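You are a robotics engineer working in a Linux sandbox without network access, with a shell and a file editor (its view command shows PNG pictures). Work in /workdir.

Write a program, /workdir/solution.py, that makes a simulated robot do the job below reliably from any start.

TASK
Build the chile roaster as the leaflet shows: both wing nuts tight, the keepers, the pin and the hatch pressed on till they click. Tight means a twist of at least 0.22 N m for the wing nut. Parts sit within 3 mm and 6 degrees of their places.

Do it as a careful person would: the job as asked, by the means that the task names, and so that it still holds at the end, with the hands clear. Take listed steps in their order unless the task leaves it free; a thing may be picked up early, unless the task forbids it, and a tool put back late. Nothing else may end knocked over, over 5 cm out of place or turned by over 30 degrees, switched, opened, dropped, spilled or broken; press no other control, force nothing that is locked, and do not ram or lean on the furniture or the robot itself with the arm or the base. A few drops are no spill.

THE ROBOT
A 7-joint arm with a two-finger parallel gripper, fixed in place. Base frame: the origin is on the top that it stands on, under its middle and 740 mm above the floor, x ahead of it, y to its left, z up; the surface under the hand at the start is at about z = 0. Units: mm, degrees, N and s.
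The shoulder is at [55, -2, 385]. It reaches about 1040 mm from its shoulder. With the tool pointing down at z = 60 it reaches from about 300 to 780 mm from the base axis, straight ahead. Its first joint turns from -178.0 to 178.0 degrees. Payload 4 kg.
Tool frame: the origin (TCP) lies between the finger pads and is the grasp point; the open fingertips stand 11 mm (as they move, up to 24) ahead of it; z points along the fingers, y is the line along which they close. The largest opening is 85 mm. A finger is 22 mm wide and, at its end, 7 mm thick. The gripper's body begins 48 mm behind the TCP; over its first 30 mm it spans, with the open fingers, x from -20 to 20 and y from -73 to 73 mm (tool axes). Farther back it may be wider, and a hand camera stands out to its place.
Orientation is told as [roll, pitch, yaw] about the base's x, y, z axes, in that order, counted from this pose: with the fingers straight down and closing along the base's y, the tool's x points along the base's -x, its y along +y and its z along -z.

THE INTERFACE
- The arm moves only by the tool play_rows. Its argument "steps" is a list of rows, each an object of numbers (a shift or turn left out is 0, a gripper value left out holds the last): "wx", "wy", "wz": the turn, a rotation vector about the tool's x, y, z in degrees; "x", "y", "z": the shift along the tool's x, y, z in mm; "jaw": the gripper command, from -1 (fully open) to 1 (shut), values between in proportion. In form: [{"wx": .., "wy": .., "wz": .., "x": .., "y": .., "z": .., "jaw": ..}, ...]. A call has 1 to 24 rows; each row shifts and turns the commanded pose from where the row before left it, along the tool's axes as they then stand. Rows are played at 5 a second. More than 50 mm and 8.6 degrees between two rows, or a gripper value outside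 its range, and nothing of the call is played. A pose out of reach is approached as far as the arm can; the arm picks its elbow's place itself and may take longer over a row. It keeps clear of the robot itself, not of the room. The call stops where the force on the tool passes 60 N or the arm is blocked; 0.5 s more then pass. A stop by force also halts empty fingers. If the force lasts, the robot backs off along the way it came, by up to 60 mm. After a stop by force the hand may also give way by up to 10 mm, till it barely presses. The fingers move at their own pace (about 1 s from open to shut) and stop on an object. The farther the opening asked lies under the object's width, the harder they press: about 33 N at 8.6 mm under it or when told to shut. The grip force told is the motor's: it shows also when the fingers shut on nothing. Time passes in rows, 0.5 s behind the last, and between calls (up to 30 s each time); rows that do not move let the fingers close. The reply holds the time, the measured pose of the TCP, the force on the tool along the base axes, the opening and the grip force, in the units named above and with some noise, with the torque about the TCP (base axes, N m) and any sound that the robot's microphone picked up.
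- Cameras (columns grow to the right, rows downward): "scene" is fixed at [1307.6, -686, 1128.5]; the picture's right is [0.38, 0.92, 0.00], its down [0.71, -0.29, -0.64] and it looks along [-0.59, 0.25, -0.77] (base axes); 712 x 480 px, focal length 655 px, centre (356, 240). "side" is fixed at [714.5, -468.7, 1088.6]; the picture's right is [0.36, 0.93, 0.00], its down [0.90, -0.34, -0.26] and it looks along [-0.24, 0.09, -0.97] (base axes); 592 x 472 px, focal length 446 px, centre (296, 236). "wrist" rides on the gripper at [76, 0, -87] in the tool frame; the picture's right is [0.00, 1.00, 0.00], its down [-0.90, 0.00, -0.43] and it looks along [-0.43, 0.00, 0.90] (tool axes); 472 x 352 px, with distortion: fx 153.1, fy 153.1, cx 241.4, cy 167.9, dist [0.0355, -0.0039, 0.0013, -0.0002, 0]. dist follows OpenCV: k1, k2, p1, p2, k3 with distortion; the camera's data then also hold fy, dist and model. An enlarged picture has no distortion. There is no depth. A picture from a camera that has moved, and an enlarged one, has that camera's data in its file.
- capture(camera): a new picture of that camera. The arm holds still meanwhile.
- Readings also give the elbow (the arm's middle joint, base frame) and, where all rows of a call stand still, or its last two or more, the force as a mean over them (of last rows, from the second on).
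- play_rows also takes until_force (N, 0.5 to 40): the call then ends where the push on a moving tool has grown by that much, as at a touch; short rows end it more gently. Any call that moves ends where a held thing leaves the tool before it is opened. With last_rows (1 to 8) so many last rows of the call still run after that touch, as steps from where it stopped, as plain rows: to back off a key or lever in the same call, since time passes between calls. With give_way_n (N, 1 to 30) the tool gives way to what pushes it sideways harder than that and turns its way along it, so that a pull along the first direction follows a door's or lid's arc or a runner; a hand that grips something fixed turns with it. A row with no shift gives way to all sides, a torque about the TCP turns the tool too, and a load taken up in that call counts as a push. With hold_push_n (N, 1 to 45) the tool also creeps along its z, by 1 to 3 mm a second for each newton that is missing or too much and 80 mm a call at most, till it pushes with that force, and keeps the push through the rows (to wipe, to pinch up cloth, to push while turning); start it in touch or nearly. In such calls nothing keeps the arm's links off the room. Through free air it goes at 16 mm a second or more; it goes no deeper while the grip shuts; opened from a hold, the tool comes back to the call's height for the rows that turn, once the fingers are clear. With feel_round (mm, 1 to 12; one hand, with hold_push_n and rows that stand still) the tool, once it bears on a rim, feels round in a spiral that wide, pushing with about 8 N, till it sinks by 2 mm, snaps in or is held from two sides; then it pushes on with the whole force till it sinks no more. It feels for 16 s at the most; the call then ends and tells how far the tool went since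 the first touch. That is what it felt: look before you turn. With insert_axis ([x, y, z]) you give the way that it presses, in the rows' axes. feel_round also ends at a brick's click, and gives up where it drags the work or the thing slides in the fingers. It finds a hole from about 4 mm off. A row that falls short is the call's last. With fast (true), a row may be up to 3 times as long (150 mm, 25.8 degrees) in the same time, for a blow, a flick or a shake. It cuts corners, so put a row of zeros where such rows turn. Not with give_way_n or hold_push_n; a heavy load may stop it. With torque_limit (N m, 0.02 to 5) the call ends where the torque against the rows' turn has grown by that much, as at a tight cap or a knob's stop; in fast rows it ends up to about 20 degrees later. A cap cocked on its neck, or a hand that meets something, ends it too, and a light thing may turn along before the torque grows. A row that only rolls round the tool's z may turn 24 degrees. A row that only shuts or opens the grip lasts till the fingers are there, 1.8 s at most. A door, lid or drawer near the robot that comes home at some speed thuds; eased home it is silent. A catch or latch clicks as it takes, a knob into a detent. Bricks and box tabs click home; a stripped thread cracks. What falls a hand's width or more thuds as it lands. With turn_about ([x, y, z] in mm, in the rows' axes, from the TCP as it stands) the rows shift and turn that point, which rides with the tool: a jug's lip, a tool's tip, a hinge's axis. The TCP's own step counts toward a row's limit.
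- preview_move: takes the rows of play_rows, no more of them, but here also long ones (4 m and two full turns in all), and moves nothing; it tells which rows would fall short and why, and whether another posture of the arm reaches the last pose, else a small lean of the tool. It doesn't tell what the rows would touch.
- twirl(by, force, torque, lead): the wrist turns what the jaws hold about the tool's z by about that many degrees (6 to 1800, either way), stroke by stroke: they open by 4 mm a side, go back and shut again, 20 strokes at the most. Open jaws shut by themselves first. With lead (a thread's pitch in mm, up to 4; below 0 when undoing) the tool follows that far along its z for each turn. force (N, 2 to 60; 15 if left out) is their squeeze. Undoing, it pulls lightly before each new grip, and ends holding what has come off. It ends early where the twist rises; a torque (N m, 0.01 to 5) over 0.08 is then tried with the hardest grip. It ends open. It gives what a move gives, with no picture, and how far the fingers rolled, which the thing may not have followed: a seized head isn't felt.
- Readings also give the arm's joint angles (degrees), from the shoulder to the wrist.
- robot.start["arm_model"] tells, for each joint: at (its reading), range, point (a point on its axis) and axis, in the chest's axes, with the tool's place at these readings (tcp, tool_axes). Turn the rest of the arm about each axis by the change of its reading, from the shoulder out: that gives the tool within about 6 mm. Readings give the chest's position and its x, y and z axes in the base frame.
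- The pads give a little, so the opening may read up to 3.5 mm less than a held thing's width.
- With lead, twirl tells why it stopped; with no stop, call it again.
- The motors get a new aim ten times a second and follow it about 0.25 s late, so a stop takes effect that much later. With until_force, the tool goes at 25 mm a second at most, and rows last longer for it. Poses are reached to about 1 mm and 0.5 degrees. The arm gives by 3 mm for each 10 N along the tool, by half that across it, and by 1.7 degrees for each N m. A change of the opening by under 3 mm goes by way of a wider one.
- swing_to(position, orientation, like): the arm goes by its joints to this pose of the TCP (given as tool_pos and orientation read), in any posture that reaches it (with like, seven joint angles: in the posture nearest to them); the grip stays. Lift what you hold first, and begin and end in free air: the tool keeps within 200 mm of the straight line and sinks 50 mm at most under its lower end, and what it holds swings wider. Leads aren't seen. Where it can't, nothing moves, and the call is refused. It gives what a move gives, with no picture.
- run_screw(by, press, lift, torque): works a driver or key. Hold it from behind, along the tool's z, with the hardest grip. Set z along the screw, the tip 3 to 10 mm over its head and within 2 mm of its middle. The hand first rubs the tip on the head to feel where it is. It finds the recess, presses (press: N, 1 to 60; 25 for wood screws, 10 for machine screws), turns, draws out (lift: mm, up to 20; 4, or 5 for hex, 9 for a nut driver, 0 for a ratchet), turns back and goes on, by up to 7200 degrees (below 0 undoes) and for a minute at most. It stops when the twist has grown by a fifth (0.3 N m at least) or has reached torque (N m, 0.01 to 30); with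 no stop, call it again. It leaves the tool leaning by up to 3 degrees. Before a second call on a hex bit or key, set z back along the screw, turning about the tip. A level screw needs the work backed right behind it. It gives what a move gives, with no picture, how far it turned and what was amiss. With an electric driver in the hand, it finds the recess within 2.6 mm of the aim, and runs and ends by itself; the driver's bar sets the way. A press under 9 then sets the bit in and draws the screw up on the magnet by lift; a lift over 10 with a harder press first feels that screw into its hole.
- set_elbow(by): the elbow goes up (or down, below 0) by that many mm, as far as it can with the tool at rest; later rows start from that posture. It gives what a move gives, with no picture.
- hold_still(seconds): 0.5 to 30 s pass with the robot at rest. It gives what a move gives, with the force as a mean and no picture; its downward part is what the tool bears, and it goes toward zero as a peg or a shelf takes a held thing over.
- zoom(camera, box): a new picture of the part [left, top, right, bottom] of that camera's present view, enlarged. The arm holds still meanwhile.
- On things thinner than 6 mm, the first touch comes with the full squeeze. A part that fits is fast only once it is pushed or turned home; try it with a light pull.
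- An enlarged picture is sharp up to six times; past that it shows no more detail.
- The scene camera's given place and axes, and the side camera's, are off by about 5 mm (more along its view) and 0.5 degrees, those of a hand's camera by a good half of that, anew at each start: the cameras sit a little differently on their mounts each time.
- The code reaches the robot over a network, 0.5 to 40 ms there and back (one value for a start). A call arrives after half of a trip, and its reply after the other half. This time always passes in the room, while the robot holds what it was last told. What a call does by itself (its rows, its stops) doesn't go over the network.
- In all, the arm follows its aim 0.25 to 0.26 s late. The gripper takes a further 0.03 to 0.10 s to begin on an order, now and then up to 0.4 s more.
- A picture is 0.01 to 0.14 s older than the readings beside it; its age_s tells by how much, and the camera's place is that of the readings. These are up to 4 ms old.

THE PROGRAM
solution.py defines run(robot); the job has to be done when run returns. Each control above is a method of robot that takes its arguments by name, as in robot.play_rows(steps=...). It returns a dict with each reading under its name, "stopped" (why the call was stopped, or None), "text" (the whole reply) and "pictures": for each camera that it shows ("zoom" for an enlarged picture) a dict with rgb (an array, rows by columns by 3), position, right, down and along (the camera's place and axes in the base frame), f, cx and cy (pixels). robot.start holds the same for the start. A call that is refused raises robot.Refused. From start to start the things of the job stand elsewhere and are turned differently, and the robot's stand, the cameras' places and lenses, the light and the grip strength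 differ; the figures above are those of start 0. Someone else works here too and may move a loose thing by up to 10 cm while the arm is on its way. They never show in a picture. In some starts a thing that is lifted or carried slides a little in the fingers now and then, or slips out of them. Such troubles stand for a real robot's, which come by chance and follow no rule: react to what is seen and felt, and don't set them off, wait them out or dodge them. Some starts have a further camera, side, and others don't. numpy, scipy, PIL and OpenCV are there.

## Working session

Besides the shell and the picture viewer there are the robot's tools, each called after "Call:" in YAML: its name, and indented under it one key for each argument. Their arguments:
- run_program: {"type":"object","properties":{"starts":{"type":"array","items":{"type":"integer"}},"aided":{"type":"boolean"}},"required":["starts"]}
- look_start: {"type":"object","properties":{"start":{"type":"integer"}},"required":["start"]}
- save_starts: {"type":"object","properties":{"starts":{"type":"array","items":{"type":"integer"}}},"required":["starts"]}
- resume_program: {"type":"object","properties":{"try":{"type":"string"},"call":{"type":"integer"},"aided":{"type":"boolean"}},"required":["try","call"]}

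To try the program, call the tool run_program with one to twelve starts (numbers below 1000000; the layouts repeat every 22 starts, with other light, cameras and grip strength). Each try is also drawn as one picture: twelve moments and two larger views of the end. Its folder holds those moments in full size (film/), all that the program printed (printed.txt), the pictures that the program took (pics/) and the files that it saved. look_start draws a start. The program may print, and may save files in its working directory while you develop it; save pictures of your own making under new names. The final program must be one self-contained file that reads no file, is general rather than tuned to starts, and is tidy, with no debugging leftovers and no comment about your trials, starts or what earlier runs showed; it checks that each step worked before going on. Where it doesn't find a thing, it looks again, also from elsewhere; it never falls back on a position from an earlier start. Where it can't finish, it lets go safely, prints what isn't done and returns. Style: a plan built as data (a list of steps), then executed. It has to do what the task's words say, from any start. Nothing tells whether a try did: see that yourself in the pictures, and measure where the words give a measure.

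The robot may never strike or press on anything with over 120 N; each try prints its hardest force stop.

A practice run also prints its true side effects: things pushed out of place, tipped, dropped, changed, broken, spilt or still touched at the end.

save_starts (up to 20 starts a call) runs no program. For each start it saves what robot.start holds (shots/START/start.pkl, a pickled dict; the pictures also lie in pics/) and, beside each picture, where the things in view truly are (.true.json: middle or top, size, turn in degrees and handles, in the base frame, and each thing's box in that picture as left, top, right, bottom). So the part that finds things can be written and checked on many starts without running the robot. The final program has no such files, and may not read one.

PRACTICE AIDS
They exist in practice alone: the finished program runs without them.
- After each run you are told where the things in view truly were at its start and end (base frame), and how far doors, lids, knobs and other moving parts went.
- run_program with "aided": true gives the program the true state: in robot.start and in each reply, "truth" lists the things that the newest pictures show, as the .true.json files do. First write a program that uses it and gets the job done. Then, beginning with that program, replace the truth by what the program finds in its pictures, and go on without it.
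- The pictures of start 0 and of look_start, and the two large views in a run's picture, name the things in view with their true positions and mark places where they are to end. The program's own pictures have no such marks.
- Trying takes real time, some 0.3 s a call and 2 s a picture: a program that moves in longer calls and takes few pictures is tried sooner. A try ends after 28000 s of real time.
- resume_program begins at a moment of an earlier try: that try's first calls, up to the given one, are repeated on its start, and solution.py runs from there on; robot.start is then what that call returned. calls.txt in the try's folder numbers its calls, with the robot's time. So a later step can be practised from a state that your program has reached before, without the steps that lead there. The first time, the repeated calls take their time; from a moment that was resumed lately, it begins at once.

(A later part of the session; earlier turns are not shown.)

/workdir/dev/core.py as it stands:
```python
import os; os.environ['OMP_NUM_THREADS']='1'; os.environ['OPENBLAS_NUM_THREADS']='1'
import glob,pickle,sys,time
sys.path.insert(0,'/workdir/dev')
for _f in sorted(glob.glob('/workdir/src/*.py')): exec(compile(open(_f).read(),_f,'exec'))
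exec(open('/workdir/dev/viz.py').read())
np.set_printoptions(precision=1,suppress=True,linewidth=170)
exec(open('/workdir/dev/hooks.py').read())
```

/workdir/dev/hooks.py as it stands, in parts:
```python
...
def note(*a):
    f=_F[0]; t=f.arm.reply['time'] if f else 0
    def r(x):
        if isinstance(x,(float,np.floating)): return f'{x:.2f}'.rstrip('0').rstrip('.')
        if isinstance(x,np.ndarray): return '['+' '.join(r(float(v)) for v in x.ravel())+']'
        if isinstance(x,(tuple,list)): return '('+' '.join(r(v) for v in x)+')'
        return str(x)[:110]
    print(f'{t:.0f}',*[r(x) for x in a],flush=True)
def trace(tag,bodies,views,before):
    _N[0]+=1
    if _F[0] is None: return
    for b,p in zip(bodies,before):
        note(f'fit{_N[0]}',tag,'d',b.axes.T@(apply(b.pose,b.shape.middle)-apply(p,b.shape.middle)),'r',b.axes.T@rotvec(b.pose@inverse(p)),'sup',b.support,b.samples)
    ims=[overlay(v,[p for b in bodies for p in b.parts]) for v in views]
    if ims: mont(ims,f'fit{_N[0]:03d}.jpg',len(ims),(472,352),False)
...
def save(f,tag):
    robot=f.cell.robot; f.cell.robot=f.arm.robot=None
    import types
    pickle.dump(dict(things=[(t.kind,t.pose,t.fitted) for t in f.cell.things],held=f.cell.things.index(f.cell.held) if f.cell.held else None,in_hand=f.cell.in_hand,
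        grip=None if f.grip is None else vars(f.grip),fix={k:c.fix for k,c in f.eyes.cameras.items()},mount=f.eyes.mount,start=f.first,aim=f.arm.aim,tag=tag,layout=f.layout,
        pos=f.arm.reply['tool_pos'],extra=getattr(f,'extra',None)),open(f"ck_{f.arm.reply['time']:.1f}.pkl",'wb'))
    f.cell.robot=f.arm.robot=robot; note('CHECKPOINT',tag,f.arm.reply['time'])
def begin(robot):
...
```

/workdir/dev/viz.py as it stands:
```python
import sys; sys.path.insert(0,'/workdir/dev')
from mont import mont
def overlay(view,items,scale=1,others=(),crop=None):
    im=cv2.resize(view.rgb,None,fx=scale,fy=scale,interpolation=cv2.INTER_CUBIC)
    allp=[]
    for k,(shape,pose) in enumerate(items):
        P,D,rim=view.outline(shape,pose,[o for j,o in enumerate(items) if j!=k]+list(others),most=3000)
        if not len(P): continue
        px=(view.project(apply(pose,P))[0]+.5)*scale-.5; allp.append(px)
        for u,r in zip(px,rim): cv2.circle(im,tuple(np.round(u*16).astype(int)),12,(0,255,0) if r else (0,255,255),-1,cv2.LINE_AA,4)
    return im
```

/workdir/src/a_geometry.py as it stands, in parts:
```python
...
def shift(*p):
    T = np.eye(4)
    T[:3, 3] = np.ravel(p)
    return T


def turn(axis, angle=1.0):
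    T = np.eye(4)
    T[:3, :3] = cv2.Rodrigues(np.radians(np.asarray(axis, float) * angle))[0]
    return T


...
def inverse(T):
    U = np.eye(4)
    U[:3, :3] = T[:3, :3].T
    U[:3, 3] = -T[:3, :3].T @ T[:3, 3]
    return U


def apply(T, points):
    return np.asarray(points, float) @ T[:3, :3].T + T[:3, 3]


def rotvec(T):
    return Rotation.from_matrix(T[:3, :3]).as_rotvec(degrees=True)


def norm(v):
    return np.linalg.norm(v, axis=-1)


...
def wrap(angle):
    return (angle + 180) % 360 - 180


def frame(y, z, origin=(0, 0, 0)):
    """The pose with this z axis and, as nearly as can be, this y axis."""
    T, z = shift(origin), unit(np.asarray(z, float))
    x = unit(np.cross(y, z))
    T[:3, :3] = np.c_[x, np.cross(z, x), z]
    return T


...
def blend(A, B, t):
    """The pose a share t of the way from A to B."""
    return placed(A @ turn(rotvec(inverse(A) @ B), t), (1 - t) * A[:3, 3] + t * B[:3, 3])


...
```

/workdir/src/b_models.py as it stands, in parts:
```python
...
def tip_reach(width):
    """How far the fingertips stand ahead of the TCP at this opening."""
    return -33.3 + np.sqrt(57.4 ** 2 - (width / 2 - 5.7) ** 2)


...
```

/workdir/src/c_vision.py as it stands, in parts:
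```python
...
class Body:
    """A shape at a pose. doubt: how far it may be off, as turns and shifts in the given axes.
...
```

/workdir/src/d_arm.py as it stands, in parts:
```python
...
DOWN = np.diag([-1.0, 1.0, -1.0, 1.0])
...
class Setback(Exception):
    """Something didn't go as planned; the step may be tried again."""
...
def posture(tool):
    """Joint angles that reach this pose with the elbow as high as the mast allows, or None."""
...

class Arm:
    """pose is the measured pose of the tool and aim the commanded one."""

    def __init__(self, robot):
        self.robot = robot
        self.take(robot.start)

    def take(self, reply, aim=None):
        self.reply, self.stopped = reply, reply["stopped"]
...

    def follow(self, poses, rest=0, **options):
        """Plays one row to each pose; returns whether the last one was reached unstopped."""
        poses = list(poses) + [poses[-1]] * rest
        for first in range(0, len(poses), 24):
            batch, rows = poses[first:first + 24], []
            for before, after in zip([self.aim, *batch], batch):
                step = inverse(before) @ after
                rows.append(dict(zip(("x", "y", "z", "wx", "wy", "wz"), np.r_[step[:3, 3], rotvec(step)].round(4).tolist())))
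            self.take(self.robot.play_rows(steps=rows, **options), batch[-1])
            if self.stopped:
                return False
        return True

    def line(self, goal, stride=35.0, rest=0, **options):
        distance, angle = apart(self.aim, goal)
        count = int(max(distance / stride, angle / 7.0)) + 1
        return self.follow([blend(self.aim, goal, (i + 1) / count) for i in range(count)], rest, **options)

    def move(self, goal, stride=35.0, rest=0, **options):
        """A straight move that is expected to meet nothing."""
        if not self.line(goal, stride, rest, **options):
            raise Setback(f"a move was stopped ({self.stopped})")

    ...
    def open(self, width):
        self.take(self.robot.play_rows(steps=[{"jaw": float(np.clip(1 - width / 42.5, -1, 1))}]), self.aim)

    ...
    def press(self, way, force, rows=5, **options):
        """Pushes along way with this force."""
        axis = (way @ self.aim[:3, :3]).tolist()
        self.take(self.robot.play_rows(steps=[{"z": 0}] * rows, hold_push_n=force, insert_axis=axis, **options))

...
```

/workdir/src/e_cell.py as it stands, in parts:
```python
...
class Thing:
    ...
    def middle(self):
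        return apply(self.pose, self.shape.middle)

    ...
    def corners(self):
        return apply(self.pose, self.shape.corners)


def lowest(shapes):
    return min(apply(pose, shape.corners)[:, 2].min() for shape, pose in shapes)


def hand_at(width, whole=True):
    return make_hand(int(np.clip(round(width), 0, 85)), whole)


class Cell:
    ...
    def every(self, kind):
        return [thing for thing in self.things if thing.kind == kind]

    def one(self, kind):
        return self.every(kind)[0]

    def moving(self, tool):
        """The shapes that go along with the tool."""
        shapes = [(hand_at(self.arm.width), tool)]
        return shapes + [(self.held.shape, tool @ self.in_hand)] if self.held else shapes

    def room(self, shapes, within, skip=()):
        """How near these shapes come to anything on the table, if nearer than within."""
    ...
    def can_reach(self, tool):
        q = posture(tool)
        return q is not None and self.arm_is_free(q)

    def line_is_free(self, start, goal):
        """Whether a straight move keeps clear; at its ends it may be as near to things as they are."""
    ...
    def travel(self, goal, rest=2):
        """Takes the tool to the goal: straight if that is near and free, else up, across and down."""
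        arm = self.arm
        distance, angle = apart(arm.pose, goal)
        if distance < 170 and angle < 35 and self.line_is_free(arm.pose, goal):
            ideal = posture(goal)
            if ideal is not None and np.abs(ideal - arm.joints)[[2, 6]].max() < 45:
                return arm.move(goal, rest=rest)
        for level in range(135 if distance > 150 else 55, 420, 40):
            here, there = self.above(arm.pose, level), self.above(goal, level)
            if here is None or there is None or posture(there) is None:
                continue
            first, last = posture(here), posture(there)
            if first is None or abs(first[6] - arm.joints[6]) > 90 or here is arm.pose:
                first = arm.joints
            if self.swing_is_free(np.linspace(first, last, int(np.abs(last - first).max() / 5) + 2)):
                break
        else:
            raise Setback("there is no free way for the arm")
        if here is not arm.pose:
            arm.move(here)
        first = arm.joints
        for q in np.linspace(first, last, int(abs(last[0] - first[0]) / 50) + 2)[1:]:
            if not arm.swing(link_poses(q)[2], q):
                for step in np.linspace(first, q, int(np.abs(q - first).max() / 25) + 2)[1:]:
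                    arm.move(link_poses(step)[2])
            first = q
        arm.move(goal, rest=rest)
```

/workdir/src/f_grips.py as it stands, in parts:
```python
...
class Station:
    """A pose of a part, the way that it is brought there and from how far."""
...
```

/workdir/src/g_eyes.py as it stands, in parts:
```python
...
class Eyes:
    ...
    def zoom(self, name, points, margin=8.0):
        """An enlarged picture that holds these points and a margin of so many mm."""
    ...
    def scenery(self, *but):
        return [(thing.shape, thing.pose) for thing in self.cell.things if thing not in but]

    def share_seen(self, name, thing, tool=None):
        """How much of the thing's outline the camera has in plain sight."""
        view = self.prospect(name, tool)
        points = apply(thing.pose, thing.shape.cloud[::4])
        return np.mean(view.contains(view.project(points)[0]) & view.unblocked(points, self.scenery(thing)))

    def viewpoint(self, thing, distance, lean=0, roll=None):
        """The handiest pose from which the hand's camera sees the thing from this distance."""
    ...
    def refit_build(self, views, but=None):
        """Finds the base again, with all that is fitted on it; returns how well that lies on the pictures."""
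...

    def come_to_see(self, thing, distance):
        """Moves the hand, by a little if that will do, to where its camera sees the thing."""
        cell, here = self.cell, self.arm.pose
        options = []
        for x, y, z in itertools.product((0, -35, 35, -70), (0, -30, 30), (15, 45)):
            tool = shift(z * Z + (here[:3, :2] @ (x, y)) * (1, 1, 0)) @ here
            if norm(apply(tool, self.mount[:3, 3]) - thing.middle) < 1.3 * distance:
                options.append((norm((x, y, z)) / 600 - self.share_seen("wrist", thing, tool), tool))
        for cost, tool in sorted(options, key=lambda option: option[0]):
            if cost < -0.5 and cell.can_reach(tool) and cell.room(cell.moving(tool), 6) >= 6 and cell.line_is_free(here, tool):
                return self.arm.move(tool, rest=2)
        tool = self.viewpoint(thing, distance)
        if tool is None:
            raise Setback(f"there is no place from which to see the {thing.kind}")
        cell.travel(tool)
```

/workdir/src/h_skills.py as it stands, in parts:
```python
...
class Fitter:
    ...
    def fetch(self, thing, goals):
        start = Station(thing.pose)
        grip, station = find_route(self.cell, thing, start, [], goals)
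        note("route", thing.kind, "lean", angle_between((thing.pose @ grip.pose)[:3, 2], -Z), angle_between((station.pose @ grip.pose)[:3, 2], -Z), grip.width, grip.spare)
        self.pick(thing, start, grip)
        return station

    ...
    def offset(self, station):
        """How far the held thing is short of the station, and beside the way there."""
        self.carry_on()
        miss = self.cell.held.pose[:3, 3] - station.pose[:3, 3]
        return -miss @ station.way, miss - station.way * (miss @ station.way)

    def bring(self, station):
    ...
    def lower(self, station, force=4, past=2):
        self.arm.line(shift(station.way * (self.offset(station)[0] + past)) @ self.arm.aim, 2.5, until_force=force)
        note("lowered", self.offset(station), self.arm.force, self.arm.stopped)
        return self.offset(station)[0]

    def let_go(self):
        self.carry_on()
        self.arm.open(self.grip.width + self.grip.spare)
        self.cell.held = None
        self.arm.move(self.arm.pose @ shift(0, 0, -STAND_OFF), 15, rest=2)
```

```bash
cd /workdir
python - <<'E'
s=open('src/d_arm.py').read()
s=s.replace('''    def follow(self, poses, rest=0, **options):
        """Plays one row to each pose; returns whether the last one was reached unstopped."""
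        poses = list(poses) + [poses[-1]] * rest
        for first in range(0, len(poses), 24):
            batch, rows = poses[first:first + 24], []
            for before, after in zip([self.aim, *batch], batch):
                step = inverse(before) @ after
                rows.append(dict(zip(("x", "y", "z", "wx", "wy", "wz"), np.r_[step[:3, 3], rotvec(step)].round(4).tolist())))
            self.take(self.robot.play_rows(steps=rows, **options), batch[-1])
            if self.stopped:
                return False
        return True
''','''    def follow(self, poses, rest=0, widths=(), **options):
        """Plays one row to each pose, the first ones with these openings; returns whether none was stopped."""
        poses, rows = [self.aim, *poses] + [poses[-1]] * rest, []
        for before, after in zip(poses, poses[1:]):
            step = inverse(before) @ after
            rows.append(dict(zip(("x", "y", "z", "wx", "wy", "wz"), np.r_[step[:3, 3], rotvec(step)].round(4).tolist())))
        for row, width in zip(rows, widths):
            row["jaw"] = jaw_for(width)
        for first in range(0, len(rows), 24):
            self.take(self.robot.play_rows(steps=rows[first:first + 24], **options), poses[:first + 25][-1])
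            if self.stopped:
                return False
        return True
''')
s=s.replace('''[{"jaw": float(np.clip(1 - width / 42.5, -1, 1))}]''','''[{"jaw": jaw_for(width)}]''')
s=s.replace('''class Arm:''','''def jaw_for(width):
    return float(np.clip(1 - width / 42.5, -1, 1))


class Arm:''')
s=s.replace("count = int(max(distance / stride, angle / 7.0)) + 1","count = int(max(distance / stride, angle / 8.2)) + 1")
open('src/d_arm.py','w').write(s)
s=open('src/e_cell.py').read()
old=s[s.index("        if distance < 170 and angle < 35"):s.index("        for level in range(135")]
s=s.replace(old,'''        if distance < 170 and angle < 125 and abs(arm.joints[2]) < 40 and self.line_is_free(arm.pose, goal):
            path = [arm.joints] + [posture(blend(arm.pose, goal, t)) for t in (0.25, 0.5, 0.75, 1)]
            if all(q is not None for q in path) and np.abs(np.diff(path, axis=0))[:, 6].max() < 75:
                return arm.move(goal, rest=rest)
''')
open('src/e_cell.py','w').write(s)
E
cat > src/i_nut.py <<'E'


# ----------------------------------------------------------------------------
# Wing nuts. The upright leaves no room to twirl the hand, so the nut goes down
# by short strokes, each with the hold that suits the way its wings stand.
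# ----------------------------------------------------------------------------

PITCH = 1.0
SNUG, TIGHT = 0.13, 0.34     # N m
HUB_LAG = 23.0               # the wings trail a hold on the hub by this angle
LIFT = 21.0


@dataclass(eq=False)
class Hold:
    """pose: the tool in the nut's frame. gain: how far shutting the fingers turns the nut."""
    pose: np.ndarray
    opening: float
    cost: float
    gain: float = 0.0
    strong: bool = True


def make_holds():
    holds = []
    for side in (0, 180):
        def tips(lag, out, up, lean, width):
            return turn(Z, -lag) @ shift(out, 0, up) @ turn(Y, lean) @ turn(Z, side) @ DOWN @ shift(0, 0, -tip_reach(width))

        for lean, out, up in ((0, 19.8, 8), (10, 19.4, 7.1), (20, 18.3, 7.7), (30, 15.5, 9), (40, 13.4, 10)):
            holds.append(Hold(tips(0, out, up, lean, 3), 13, lean / 4, strong=False))
        for lean, out, up in ((0, 8, 4), (10, 8, 4), (20, 7, 5.5), (30, 4, 7.2), (40, 1, 8.8)):
            holds.append(Hold(tips(15, out, up, lean, 14), 25, lean / 2))
        for (lean, up), (lag, opening) in itertools.product(((0, 5), (10, 5.5), (20, 6.5)), ((76, 43), (66, 42), (54, 39), (40, 33))):
            holds.append(Hold(tips(lag, 0, up, lean, 14), opening, lean / 4 + max(0, lag - 66), lag - HUB_LAG))
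    return holds


HOLDS = make_holds()


class NutJob:
    """Runs down and tightens one nut. place is its seat in the base's frame."""

    def __init__(self, fitter, nut, place):
        self.cell, self.arm, self.eyes = fitter.cell, fitter.arm, fitter.eyes
        self.nut, self.place = nut, place
        self.roll_at = functools.cache(self.roll_at)

    @property
    def seat(self):
        return self.cell.one("base").pose @ self.place

    def angle(self, pose):
        """How far this pose is turned about the stud."""
        pose = inverse(self.seat) @ pose
        return np.degrees(np.arctan2(pose[1, 0], pose[0, 0]))

    def look(self):
        """Finds the build and the way the wings stand."""
        eyes, nut = self.eyes, self.nut
        eyes.come_to_see(nut, 140)
        views = [eyes.zoom("wrist", apply(self.seat, box((-30, 22), (-36, 36), (0, 25))), 0)]
        eyes.refit_build(views, nut)
        height, angle, bodies = (inverse(self.seat) @ nut.pose)[2, 3], self.angle(nut.pose), []
        for extra in range(0, 180, 15):
            bodies.append(Body(nut.shape, self.seat @ shift(0, 0, height) @ turn(Z, angle + extra), (0.1, 0.1, 10, 0.4, 0.4, 0.5)))
            fit(bodies[-1:], views, eyes.scenery(nut), reach=3)
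            if bodies[-1].support > 0.85:
                break
        body = max(bodies, key=lambda body: body.support)
        trace("nut", [body], views, [nut.pose])
        if body.support < 0.6:
            raise Setback("the nut isn't seen on its stud")
        nut.pose = self.seat @ shift(0, 0, height) @ turn(Z, self.angle(body.pose))

    def roll_at(self, hold, angle):
        """The last joint's angle with this hold on the nut at this angle; None if there is no room."""
        tool = self.seat @ turn(Z, angle) @ hold.pose
        opened = hand_at(hold.opening)
        if self.cell.can_reach(tool) and self.cell.can_reach(shift(0, 0, LIFT + 6) @ tool):
            if self.cell.room([(opened, tool), (opened, shift(0, 0, LIFT) @ tool)], 1.5, [self.nut]) >= 1.5:
                return posture(tool)[6]
        return None

    def best_stroke(self, holds):
        """The hold that turns the nut farthest, with the angles where its stroke starts and ends."""
        options = []
        for hold, start in itertools.product(holds, wrap(self.angle(self.nut.pose) + np.array([0, 180]))):
            end = first = 4 * int(np.ceil(start / 4 - 0.35))
            if self.roll_at(hold, first) is None:
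                continue
            while self.roll_at(hold, end - 4) is not None and abs(self.roll_at(hold, end - 4) - self.roll_at(hold, end)) < 20:
                end -= 4
            if start - end > 5:
                roll = abs(self.roll_at(hold, first) - self.arm.joints[6])
                options.append((start - end + hold.gain - hold.cost - roll / 12, hold, start, end))
        if not options:
            raise Setback("there is no room to turn the nut")
        return max(options, key=lambda option: option[0])[1:]

    def twist(self):
        return (self.arm.torque + np.cross(self.arm.pose[:3, 3] - self.seat[:3, 3], self.arm.force) / 1000)[2]

    def stroke(self, hold, start, end):
        """Turns the nut until it is tight or the stroke ends; returns the twist at the end."""
        arm, nut = self.arm, self.nut
        level = self.seat @ shift(0, 0, max(0, (inverse(self.seat) @ nut.pose)[2, 3]))

        def tool(angle):
            return level @ turn(Z, angle) @ hold.pose

        if abs(arm.width - hold.opening) > 3:
            arm.open(hold.opening)
        self.cell.travel(shift(0, 0, LIFT) @ tool(start), rest=1)
        angle, twists = start, [0.0]
        if arm.line(tool(start), 5, until_force=6):
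            widths = [*np.arange(hold.opening - 5, 6, -4.5), 0, 0]
            angles = [*(start - 0.2 * np.arange(1, len(widths) + 1)), *np.linspace(start, end, int((start - end) / 8.2) + 2)[1:]]
            snug = not arm.follow([tool(a) for a in angles], widths=widths, torque_limit=SNUG)
            angle = start + wrap(self.angle(arm.pose @ inverse(hold.pose)) - start)
            note("stroke", HOLDS.index(hold), start, end, "to", angle, "w", arm.width, arm.force, "q3", arm.joints[2], arm.stopped and arm.stopped[:50])
            twists = [SNUG * snug]
            while snug and hold.strong and angle - 3 >= end and not self.is_tight(twists):
                angle -= 3
                arm.follow([tool(angle)], rest=2)
                twists.append(self.twist())
                note("  ", angle, twists[-1], arm.width, arm.force)
            turned = start - angle + hold.gain * np.clip((36 - arm.width) / 21, 0, 1) ** 0.5
            nut.pose = level @ shift(0, 0, -turned / 360 * PITCH) @ turn(Z, start - turned)
            self.total += turned
            arm.open(hold.opening)
        else:
            note("landed", arm.force)
        arm.move(shift(0, 0, LIFT) @ tool(angle), 12)
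        return twists

    @staticmethod
    def is_tight(twists):
        return len(twists) > 3 and np.mean(twists[-3:]) >= TIGHT

    def run(self):
        snug, seen, self.total = False, False, 0
        for count in range(70):
            if snug or not seen:
                self.look()
                note("nut at", self.angle(self.nut.pose), (inverse(self.seat) @ self.nut.pose)[2, 3], "total", self.total)
            hold, start, end = self.best_stroke([hold for hold in HOLDS if hold.strong or not snug])
            twists = self.stroke(hold, start, end)
            if self.is_tight(twists):
                return
            snug, seen = twists[-1] >= SNUG, not hold.gain
        raise Setback("the nut doesn't get tight")
E
cat > solution.py <<'E'
exec(open('/workdir/dev/core.py').read())
def run(robot):
    f=begin(robot); cell,arm,eyes=f.cell,f.arm,f.eyes
    base=cell.one('base'); base.fitted=True
    for u in cell.every('upright'): u.fitted=True
    nut=cell.every('nut')[0]; place=turn(Z,180)@shift(STUD_X,0,FOOT_TOP); arm.aim=arm.pose
    st=f.fetch(nut,[Station(base.pose@place@shift(0,0,6)@turn(Z,12+s),stroke=10) for s in (0,180)])
    f.bring(st); f.lower(st,3); f.let_go(); nut.fitted=True
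    save(f,'nut2 on')
    J=NutJob(f,nut,place); J.run(); J.look(); note('tight',J.total,J.angle(nut.pose))
    save(f,'nuts')
E
```

```text
(no output)
```

Call:
resume_program:
  try: "013_start1"
  call: 75

```text
start 1: the program crashed; ended at 144 s after 18 calls; force stops 0; side effects: none; picture: runs/027_start1/film.png
truly, at the start (base frame, mm): roaster base middle [484.0, 278.0, 19.0], turned 10.0 degrees; roaster upright middle [-22.0, 427.0, 56.0], turned -172.0 degrees; roaster upright middle [452.0, 464.0, 56.0], turned -27.0 degrees; flame spreader middle [771.0, 443.0, 8.0], turned 147.0 degrees; mesh drum middle [145.0, 292.0, 46.0], turned -178.0 degrees; crank middle [293.0, 458.0, 35.0], turned -115.0 degrees; wing nut middle [402.0, 558.0, 11.0], turned 78.0 degrees; axle keeper middle [363.0, 493.0, 9.0], turned 133.0 degrees; wing nut middle [174.0, 416.0, 11.0], turned -49.0 degrees; axle keeper middle [571.0, 449.0, 9.0], turned -44.0 degrees; drum hatch middle [725.0, 265.0, 15.0], turned 115.0 degrees; linch pin middle [335.0, 517.0, 19.0], turned 116.0 degrees; chile roaster leaflet middle [453.0, 34.0, 133.0], turned 176.0 degrees; crank holder middle [95.0, 440.0, 46.0], turned 180.0 degrees
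truly, at the end (base frame, mm): roaster base middle [484.0, 278.0, 19.0], turned 10.0 degrees; roaster upright middle [368.0, 258.0, 70.0], turned -170.0 degrees; roaster upright middle [600.0, 298.0, 70.0], turned 10.0 degrees; flame spreader middle [771.0, 443.0, 8.0], turned 147.0 degrees; mesh drum middle [145.0, 292.0, 46.0], turned -178.0 degrees; crank middle [293.0, 458.0, 35.0], turned -115.0 degrees; wing nut middle [609.0, 284.0, 26.0], turned -20.0 degrees; axle keeper middle [363.0, 493.0, 9.0], turned 133.0 degrees; wing nut middle [360.0, 256.0, 36.0], turned 172.0 degrees; axle keeper middle [571.0, 449.0, 9.0], turned -44.0 degrees; drum hatch middle [725.0, 265.0, 15.0], turned 115.0 degrees; linch pin middle [335.0, 517.0, 19.0], turned 116.0 degrees; chile roaster leaflet middle [453.0, 34.0, 133.0], turned 176.0 degrees
113 RESUMED nut on
113 route nut lean 0 0 14 22
124 fit1 nut d [0.1 0.62 0.01] r [-0.02 -0.12 -0.26] sup 0.99 136
128 gripped 14.7 14 [0.13 0.21 0.5] [-0.11 -0.15 0.15]
131 lifted 14.7 [0.08 0.2 -0.21] [0.01 -0.04 0]
137 fit2 nut d [1.58 -0.58 -1.72] r [-0.14 2.05 -0.09] sup 1 148
138 over (14.9 [-0.44 0.02 0])
139 over (11.6 [-0.34 0.32 0])
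141 lowered (7.8 [0.96 0.42 0]) [1.6 0.2 0] stopped in row 4: the force on the tool changed by as much as was asked; the commanded pose now lies on the ro
144 CHECKPOINT nut2 on 143.7
Traceback (most recent call last):
  File "solution.py", line 10, in run
    J=NutJob(f,nut,place); J.run(); J.look(); note('tight',J.total,J.angle(nut.pose))
                           ~~~~~^^
  File "/workdir/src/i_nut.py", line 146, in run
    self.look()
    ~~~~~~~~~^^
  File "/workdir/src/i_nut.py", line 62, in look
    eyes.come_to_see(nut, 140)
    ~~~~~~~~~~~~~~~~^^^^^^^^^^
  File "/workdir/src/g_eyes.py", line 130, in come_to_see
    raise Setback(f"there is no place from which to see the {thing.kind}")
<run_path>.Setback: there is no place from which to see the nut
```

```bash
cd /workdir; python - <<'E'
s=open('src/g_eyes.py').read()
old=s[s.index("    def come_to_see"):]
s=s.replace(old,'''    def come_to_see(self, thing):
        """Moves the hand, by a little if that will do, to where its camera sees the thing from near."""
        cell, here = self.cell, self.arm.pose
        over = thing.corners[:, 2].max() - lowest(cell.moving(here))
        options = []
        for x, y, z in itertools.product((0, -35, 35, -70), (0, -30, 30), (14, 45)):
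            move = (over + z) * Z + (here[:3, :2] @ (x, y)) * (1, 1, 0)
            if norm(here[:2, 3] + move[:2] - thing.middle[:2]) < 110:
                options.append((norm(move) / 400 - self.share_seen("wrist", thing, shift(move) @ here), shift(move) @ here))
        for cost, tool in sorted(options, key=lambda option: option[0]):
            if cost < -0.45 and cell.can_reach(tool) and cell.room(cell.moving(tool), 4) >= 4 and cell.line_is_free(here, tool):
                return self.arm.move(tool, rest=2)
        for distance in (180, 230, 300):
            tool = self.viewpoint(thing, distance)
            if tool is not None:
                return cell.travel(tool)
        raise Setback(f"there is no place from which to see the {thing.kind}")
''')
open('src/g_eyes.py','w').write(s)
s=open('src/i_nut.py').read()
s=s.replace("come_to_see(nut, 140)","come_to_see(nut)")
open('src/i_nut.py','w').write(s)
s=open('solution.py').read()
s=s.replace("f.bring(st); f.lower(st,3); f.let_go()","""f.bring(st)
    if f.lower(st,3)>2:
        arm.press(st.way,9,feel_round=3); note('felt',f.offset(st),arm.force); print(arm.reply['text'][:400],arm.stopped)
    f.let_go()""")
open('solution.py','w').write(s)
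E
```

```text
(no output)
```

Call:
resume_program:
  try: "013_start1"
  call: 75

```text
start 1: the program ran to its end; ended at 655 s after 362 calls; force stops 0; side effects: none; picture: runs/028_start1/film.png
truly, at the start (base frame, mm): roaster base middle [484.0, 278.0, 19.0], turned 10.0 degrees; roaster upright middle [-22.0, 427.0, 56.0], turned -172.0 degrees; roaster upright middle [452.0, 464.0, 56.0], turned -27.0 degrees; flame spreader middle [771.0, 443.0, 8.0], turned 147.0 degrees; mesh drum middle [145.0, 292.0, 46.0], turned -178.0 degrees; crank middle [293.0, 458.0, 35.0], turned -115.0 degrees; wing nut middle [402.0, 558.0, 11.0], turned 78.0 degrees; axle keeper middle [363.0, 493.0, 9.0], turned 133.0 degrees; wing nut middle [174.0, 416.0, 11.0], turned -49.0 degrees; axle keeper middle [571.0, 449.0, 9.0], turned -44.0 degrees; drum hatch middle [725.0, 265.0, 15.0], turned 115.0 degrees; linch pin middle [335.0, 517.0, 19.0], turned 116.0 degrees; chile roaster leaflet middle [453.0, 34.0, 133.0], turned 176.0 degrees; crank holder middle [95.0, 440.0, 46.0], turned 180.0 degrees
truly, at the end (base frame, mm): roaster base middle [484.0, 271.0, 19.0], turned 6.0 degrees; roaster upright middle [367.0, 257.0, 70.0], turned -174.0 degrees; roaster upright middle [601.0, 283.0, 70.0], turned 6.0 degrees; flame spreader middle [771.0, 443.0, 8.0], turned 147.0 degrees; mesh drum middle [145.0, 292.0, 46.0], turned -178.0 degrees; crank middle [293.0, 458.0, 35.0], turned -115.0 degrees; wing nut middle [609.0, 285.0, 30.0], turned -20.0 degrees; axle keeper middle [363.0, 493.0, 9.0], turned 133.0 degrees; wing nut middle [359.0, 257.0, 36.0], turned 168.0 degrees; axle keeper middle [571.0, 449.0, 9.0], turned -44.0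 degrees; drum hatch middle [725.0, 265.0, 15.0], turned 115.0 degrees; linch pin middle [335.0, 517.0, 19.0], turned 116.0 degrees; chile roaster leaflet middle [453.0, 34.0, 133.0], turned 176.0 degrees

557    42.16 -0.03 14 [-2.29 -2.45 0.77]
558    39.16 0.03 14 [-2.35 -1.71 0.58]
560    36.16 -0.01 14 [-1.81 -1.85 0.62]
561    33.16 0 14 [-2.38 -1.85 0.68]
562    30.16 0.04 14 [-2.22 -1.67 0.84]
563    27.16 -0 14 [-1.43 -2.14 0.02]
564    24.16 -0 14 [-2.91 -2.74 0.31]
565    21.16 0.02 14 [-1.81 -2.16 0.15]
569 fit25 build d [0.56 -0.27 0] r [0 -0 -0.11] sup 0.89 381
569 fit26 nut d [0.96 0.22 -0.39] r [-0.05 0 -1.18] sup 0.99 166
569 nut at -11.02 2.37 total 1981.77
576 stroke 23 -11.02 -68 to -67.58 w 3.9 [-0.7 -2.1 -1.4] q3 10.1 None
584 stroke 26 -67.58 -92 to -91.42 w 3.9 [-0.5 -1.2 -0.1] q3 -7.4 None
600 stroke 38 88.58 20 to 34.91 w 13.9 [-1.1 -0.2 -0.6] q3 4.9 stopped in row 17: the torque grew by the amount a
601    31.91 0.09 13.4 [-1.73 1.44 0.26]
602    28.91 0.13 13.4 [-1.98 1.34 0.1]
603    25.91 0.11 13.4 [-3.46 0.78 -0.01]
604    22.91 0.17 13.4 [-1.45 0.59 0.03]
608 fit27 build d [0.58 -0.47 0] r [0 -0 -0.26] sup 0.87 387
608 fit28 nut d [1.07 0.26 -0.39] r [-0.05 0.01 0.32] sup 0.99 165
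608 nut at -7.78 1.88 total 2158.85
614 stroke 29 -7.78 -44 to -8.94 w 5.8 [2.8 0.5 3.7] q3 3.2 stopped in row 8: the torque grew by the amount as
615    -11.94 0.08 6.4 [3.73 1.1 7.73]
616    -14.94 0.16 6.6 [3.19 1.7 8.56]
617    -17.94 0.14 7.3 [5.8 2.16 7.55]
618    -20.94 0.17 7.7 [5.64 3.14 6.8]
619    -23.94 0.18 7.9 [4.48 2.06 8.02]
620    -26.94 0.17 8.6 [4.87 1.78 7.73]
622    -29.94 0.15 8.6 [6 2.87 7.4]
623    -32.94 0.18 8.6 [6.27 3.24 6.93]
624    -35.94 0.18 9 [6.13 3.45 7.71]
625    -38.94 0.17 9 [5.92 3.01 7.28]
626    -41.94 0.13 9.8 [5.74 2.96 7.44]
634 stroke 24 -41.94 -76 to -42 w 7.5 [0.7 0.7 1.5] q3 2.9 stopped in row 4: the torque grew by the amount as
637 fit29 build d [-3.69 -3.18 0] r [-0 -0 -1.64] sup 0.89 328
637 fit30 nut d [0.86 -0.06 -1.06] r [-0.02 0.01 29.58] sup 1 114
637 nut at -12.43 1.79 total 2193.07
643 stroke 29 -12.43 -44 to -16.57 w 14 [-0.7 -0.7 -0.8] q3 2.1 stopped in row 8: the torque grew by the amount as
644    -19.57 0.09 14 [1.98 1.21 0.45]
645    -22.57 0.27 14.6 [2.52 1.38 0.08]
646    -25.57 0.28 14.6 [0.8 1.72 0.34]
648    -28.57 0.28 14.7 [2.01 0.91 0.17]
649    -31.57 0.25 15.7 [0.44 -0.24 0.11]
650    -34.57 0.35 16 [2.25 1.37 0.21]
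651    -37.57 0.36 16.2 [2.63 1.25 0.18]
652    -40.57 0.41 16.7 [3.21 -0.01 -0.18]
655 fit31 build d [-0.39 -1.26 -0] r [0 -0 -0.35] sup 0.85 382
655 fit32 nut d [0.79 -0.11 -0.95] r [-0.03 0.03 15.15] sup 0.99 154
655 tight 2221.21 -25.42
655 CHECKPOINT nuts 655
```

```bash
cd /workdir; grep -v "fit[0-9]" runs/028_start1/printed.txt | cut -c1-330 | head -75
```

```text
113 RESUMED nut on
113 route nut lean 0 0 14 22
128 gripped 15 14 [-0.3 0.1 0.2] [0.2 0.3 -0.02]
130 lifted 15 [0.01 -0.23 -0.63] [0.03 -0.01 0.01]
136 over (15.16 [-0.21 0.05 0])
137 over (12.26 [-0.31 0.15 0])
139 lowered (8.16 [0.49 -0.35 0]) [-0.1 0.2 0.7] stopped in row 4: the force on the tool changed by as much as was asked; the commanded pose now lies on the ro
141 felt (1.88 [1.53 0.89 0]) [-1.2 -0.12 5.72]
time: 141.2
tool_pos: [608.4, 299.0, 52.0]
orientation: [0.0, -1.5, -158.7]
ft_force: [0.5, 0.3, 0.8]
mean force: [-1.2, -0.12, 5.72]
wrist_torque: [0.05, 0.01, 0.01]
width: 15.0
finger_force: 25.4
joint angles: [28.6, 66.2, 0.6, 61.8, -0.8, 53.6, -6.5]
elbow: [399.7, 181.5, 555.2]
joints allow a turn about the tool's z of: [200.0, -210.0]
the tool went since the first touch: [0.2, 0.5, -6.1]
ches stopped in row 5: it sank and bears again, or is held from two sides; the commanded pose is now the measured one
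144 CHECKPOINT nut2 on 144.2
145 nut at 11.28 7.88 total 0
154 stroke 23 11.28 -68 to -67.9 w 4 [0.9 0 -0.2] q3 8.8 None
162 stroke 26 -67.9 -92 to -91.94 w 4.1 [-0.1 0.2 -1.4] q3 -8.3 None
180 stroke 38 88.06 20 to 19.95 w 13.5 [-3 -0.8 0.7] q3 8 None
183 nut at -11.36 7.32 total 202.33
191 stroke 23 -11.36 -68 to -68.01 w 3.9 [-0.4 -0.8 -0.7] q3 12.1 None
197 stroke 26 -68.01 -92 to -92.09 w 4.6 [-2.1 -1 0.1] q3 -5.3 None
214 stroke 38 87.91 20 to 20.09 w 13.6 [1.7 1.5 -1.8] q3 7.2 None
218 nut at -12.57 6.82 total 381.88
226 stroke 23 -12.57 -68 to -67.7 w 4.1 [0.3 -0.1 0] q3 11.3 None
234 stroke 26 -67.7 -92 to -91.87 w 4.1 [0.8 1.9 0] q3 -6.1 None
251 stroke 38 88.13 20 to 20.03 w 13.5 [-2.3 0.9 0.1] q3 7.1 None
255 nut at -12.74 6.32 total 560.27
261 stroke 23 -12.74 -68 to -67.88 w 4 [-1.5 -0.7 0] q3 10.9 None
268 stroke 26 -67.88 -92 to -91.75 w 4.2 [0.7 0.9 2.2] q3 -6.5 None
284 stroke 38 88.25 20 to 19.71 w 14.3 [-1.8 1 0] q3 6.5 None
288 nut at -13.42 5.83 total 738.83
295 stroke 23 -13.42 -68 to -67.85 w 3.8 [-0.2 0.9 -0.4] q3 10.6 None
302 stroke 26 -67.85 -92 to -92.02 w 3.9 [0.9 0.9 -0.6] q3 -6.8 None
318 stroke 38 87.98 20 to 19.85 w 14 [0.8 -2 4] q3 6.7 None
321 nut at -14.95 5.33 total 916.56
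328 stroke 23 -14.95 -68 to -68.04 w 4 [0 -3.4 -0.8] q3 10.9 None
336 stroke 26 -68.04 -92 to -91.77 w 4.4 [-0.7 0.7 -0.3] q3 -6.5 None
352 stroke 38 88.23 20 to 20.08 w 13.7 [-1.8 1.4 0.4] q3 6.7 None
355 nut at -12.63 4.84 total 1092.53
362 stroke 23 -12.63 -68 to -68.07 w 4.4 [-0.1 1.5 -3.5] q3 10.9 None
369 stroke 26 -68.07 -92 to -92.06 w 3.8 [-0.7 0.7 -0.5] q3 -6.8 None
385 stroke 38 87.94 20 to 20.05 w 13.7 [-1.6 -1.8 2.2] q3 6.6 None
389 nut at -12.58 4.35 total 1270.85
395 stroke 23 -12.58 -68 to -68.22 w 4.1 [1.7 -2.2 -0.2] q3 10.7 None
402 stroke 26 -68.22 -92 to -91.9 w 4.1 [-2 -1.8 -0.3] q3 -7.1 None
416 stroke 38 88.1 20 to 87.23 w 16 [-0.9 1.4 -0.5] q3 -0.2 stopped in row 5: the held thing left the tool; th
417    84.23 0.02 16 [-2.02 0.83 0.01]
418    81.23 0.05 16 [-1.84 1.19 0.05]
419    78.23 0.04 16 [-2.03 1.15 0.13]
420    75.23 -0.01 16 [-1.63 1.42 -0.27]
422    72.23 0.07 16 [-1.28 1.11 0.39]
423    69.23 0.03 16 [-2.02 1.33 0.21]
424    66.23 0.06 16 [-1.57 1.06 0.21]
425    63.23 0.06 16 [-1.68 1.31 0.14]
426    60.23 0.04 16 [-1.14 2.41 -0.21]
427    57.23 0.04 16 [-1.09 2.5 -0.49]
428    54.23 0.06 16 [-1.33 1.89 -0.41]
429    51.23 0.05 16 [-1.35 1.26 -0.03]
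430    48.23 0.05 16 [-0.01 2.84 -0.5]
432    45.23 0.02 16 [-0.87 2.15 0.04]
433    42.23 0.1 16 [-1.33 1.78 -0.08]
434    39.23 -0.01 15.5 [-0.7 1.59 -0.72]
435    36.23 0.07 15.8 [-1.1 1.57 0.19]
436    33.23 0.02 15.8 [0.12 2.22 -0.29]
437    30.23 0.04 15.8 [0.42 2.51 -0.38]
438    27.23 0.07 15.8 [-0.52 2.49 -0.8]
439    24.23 0.01 15.8 [0.47 1.91 -0.26]
```

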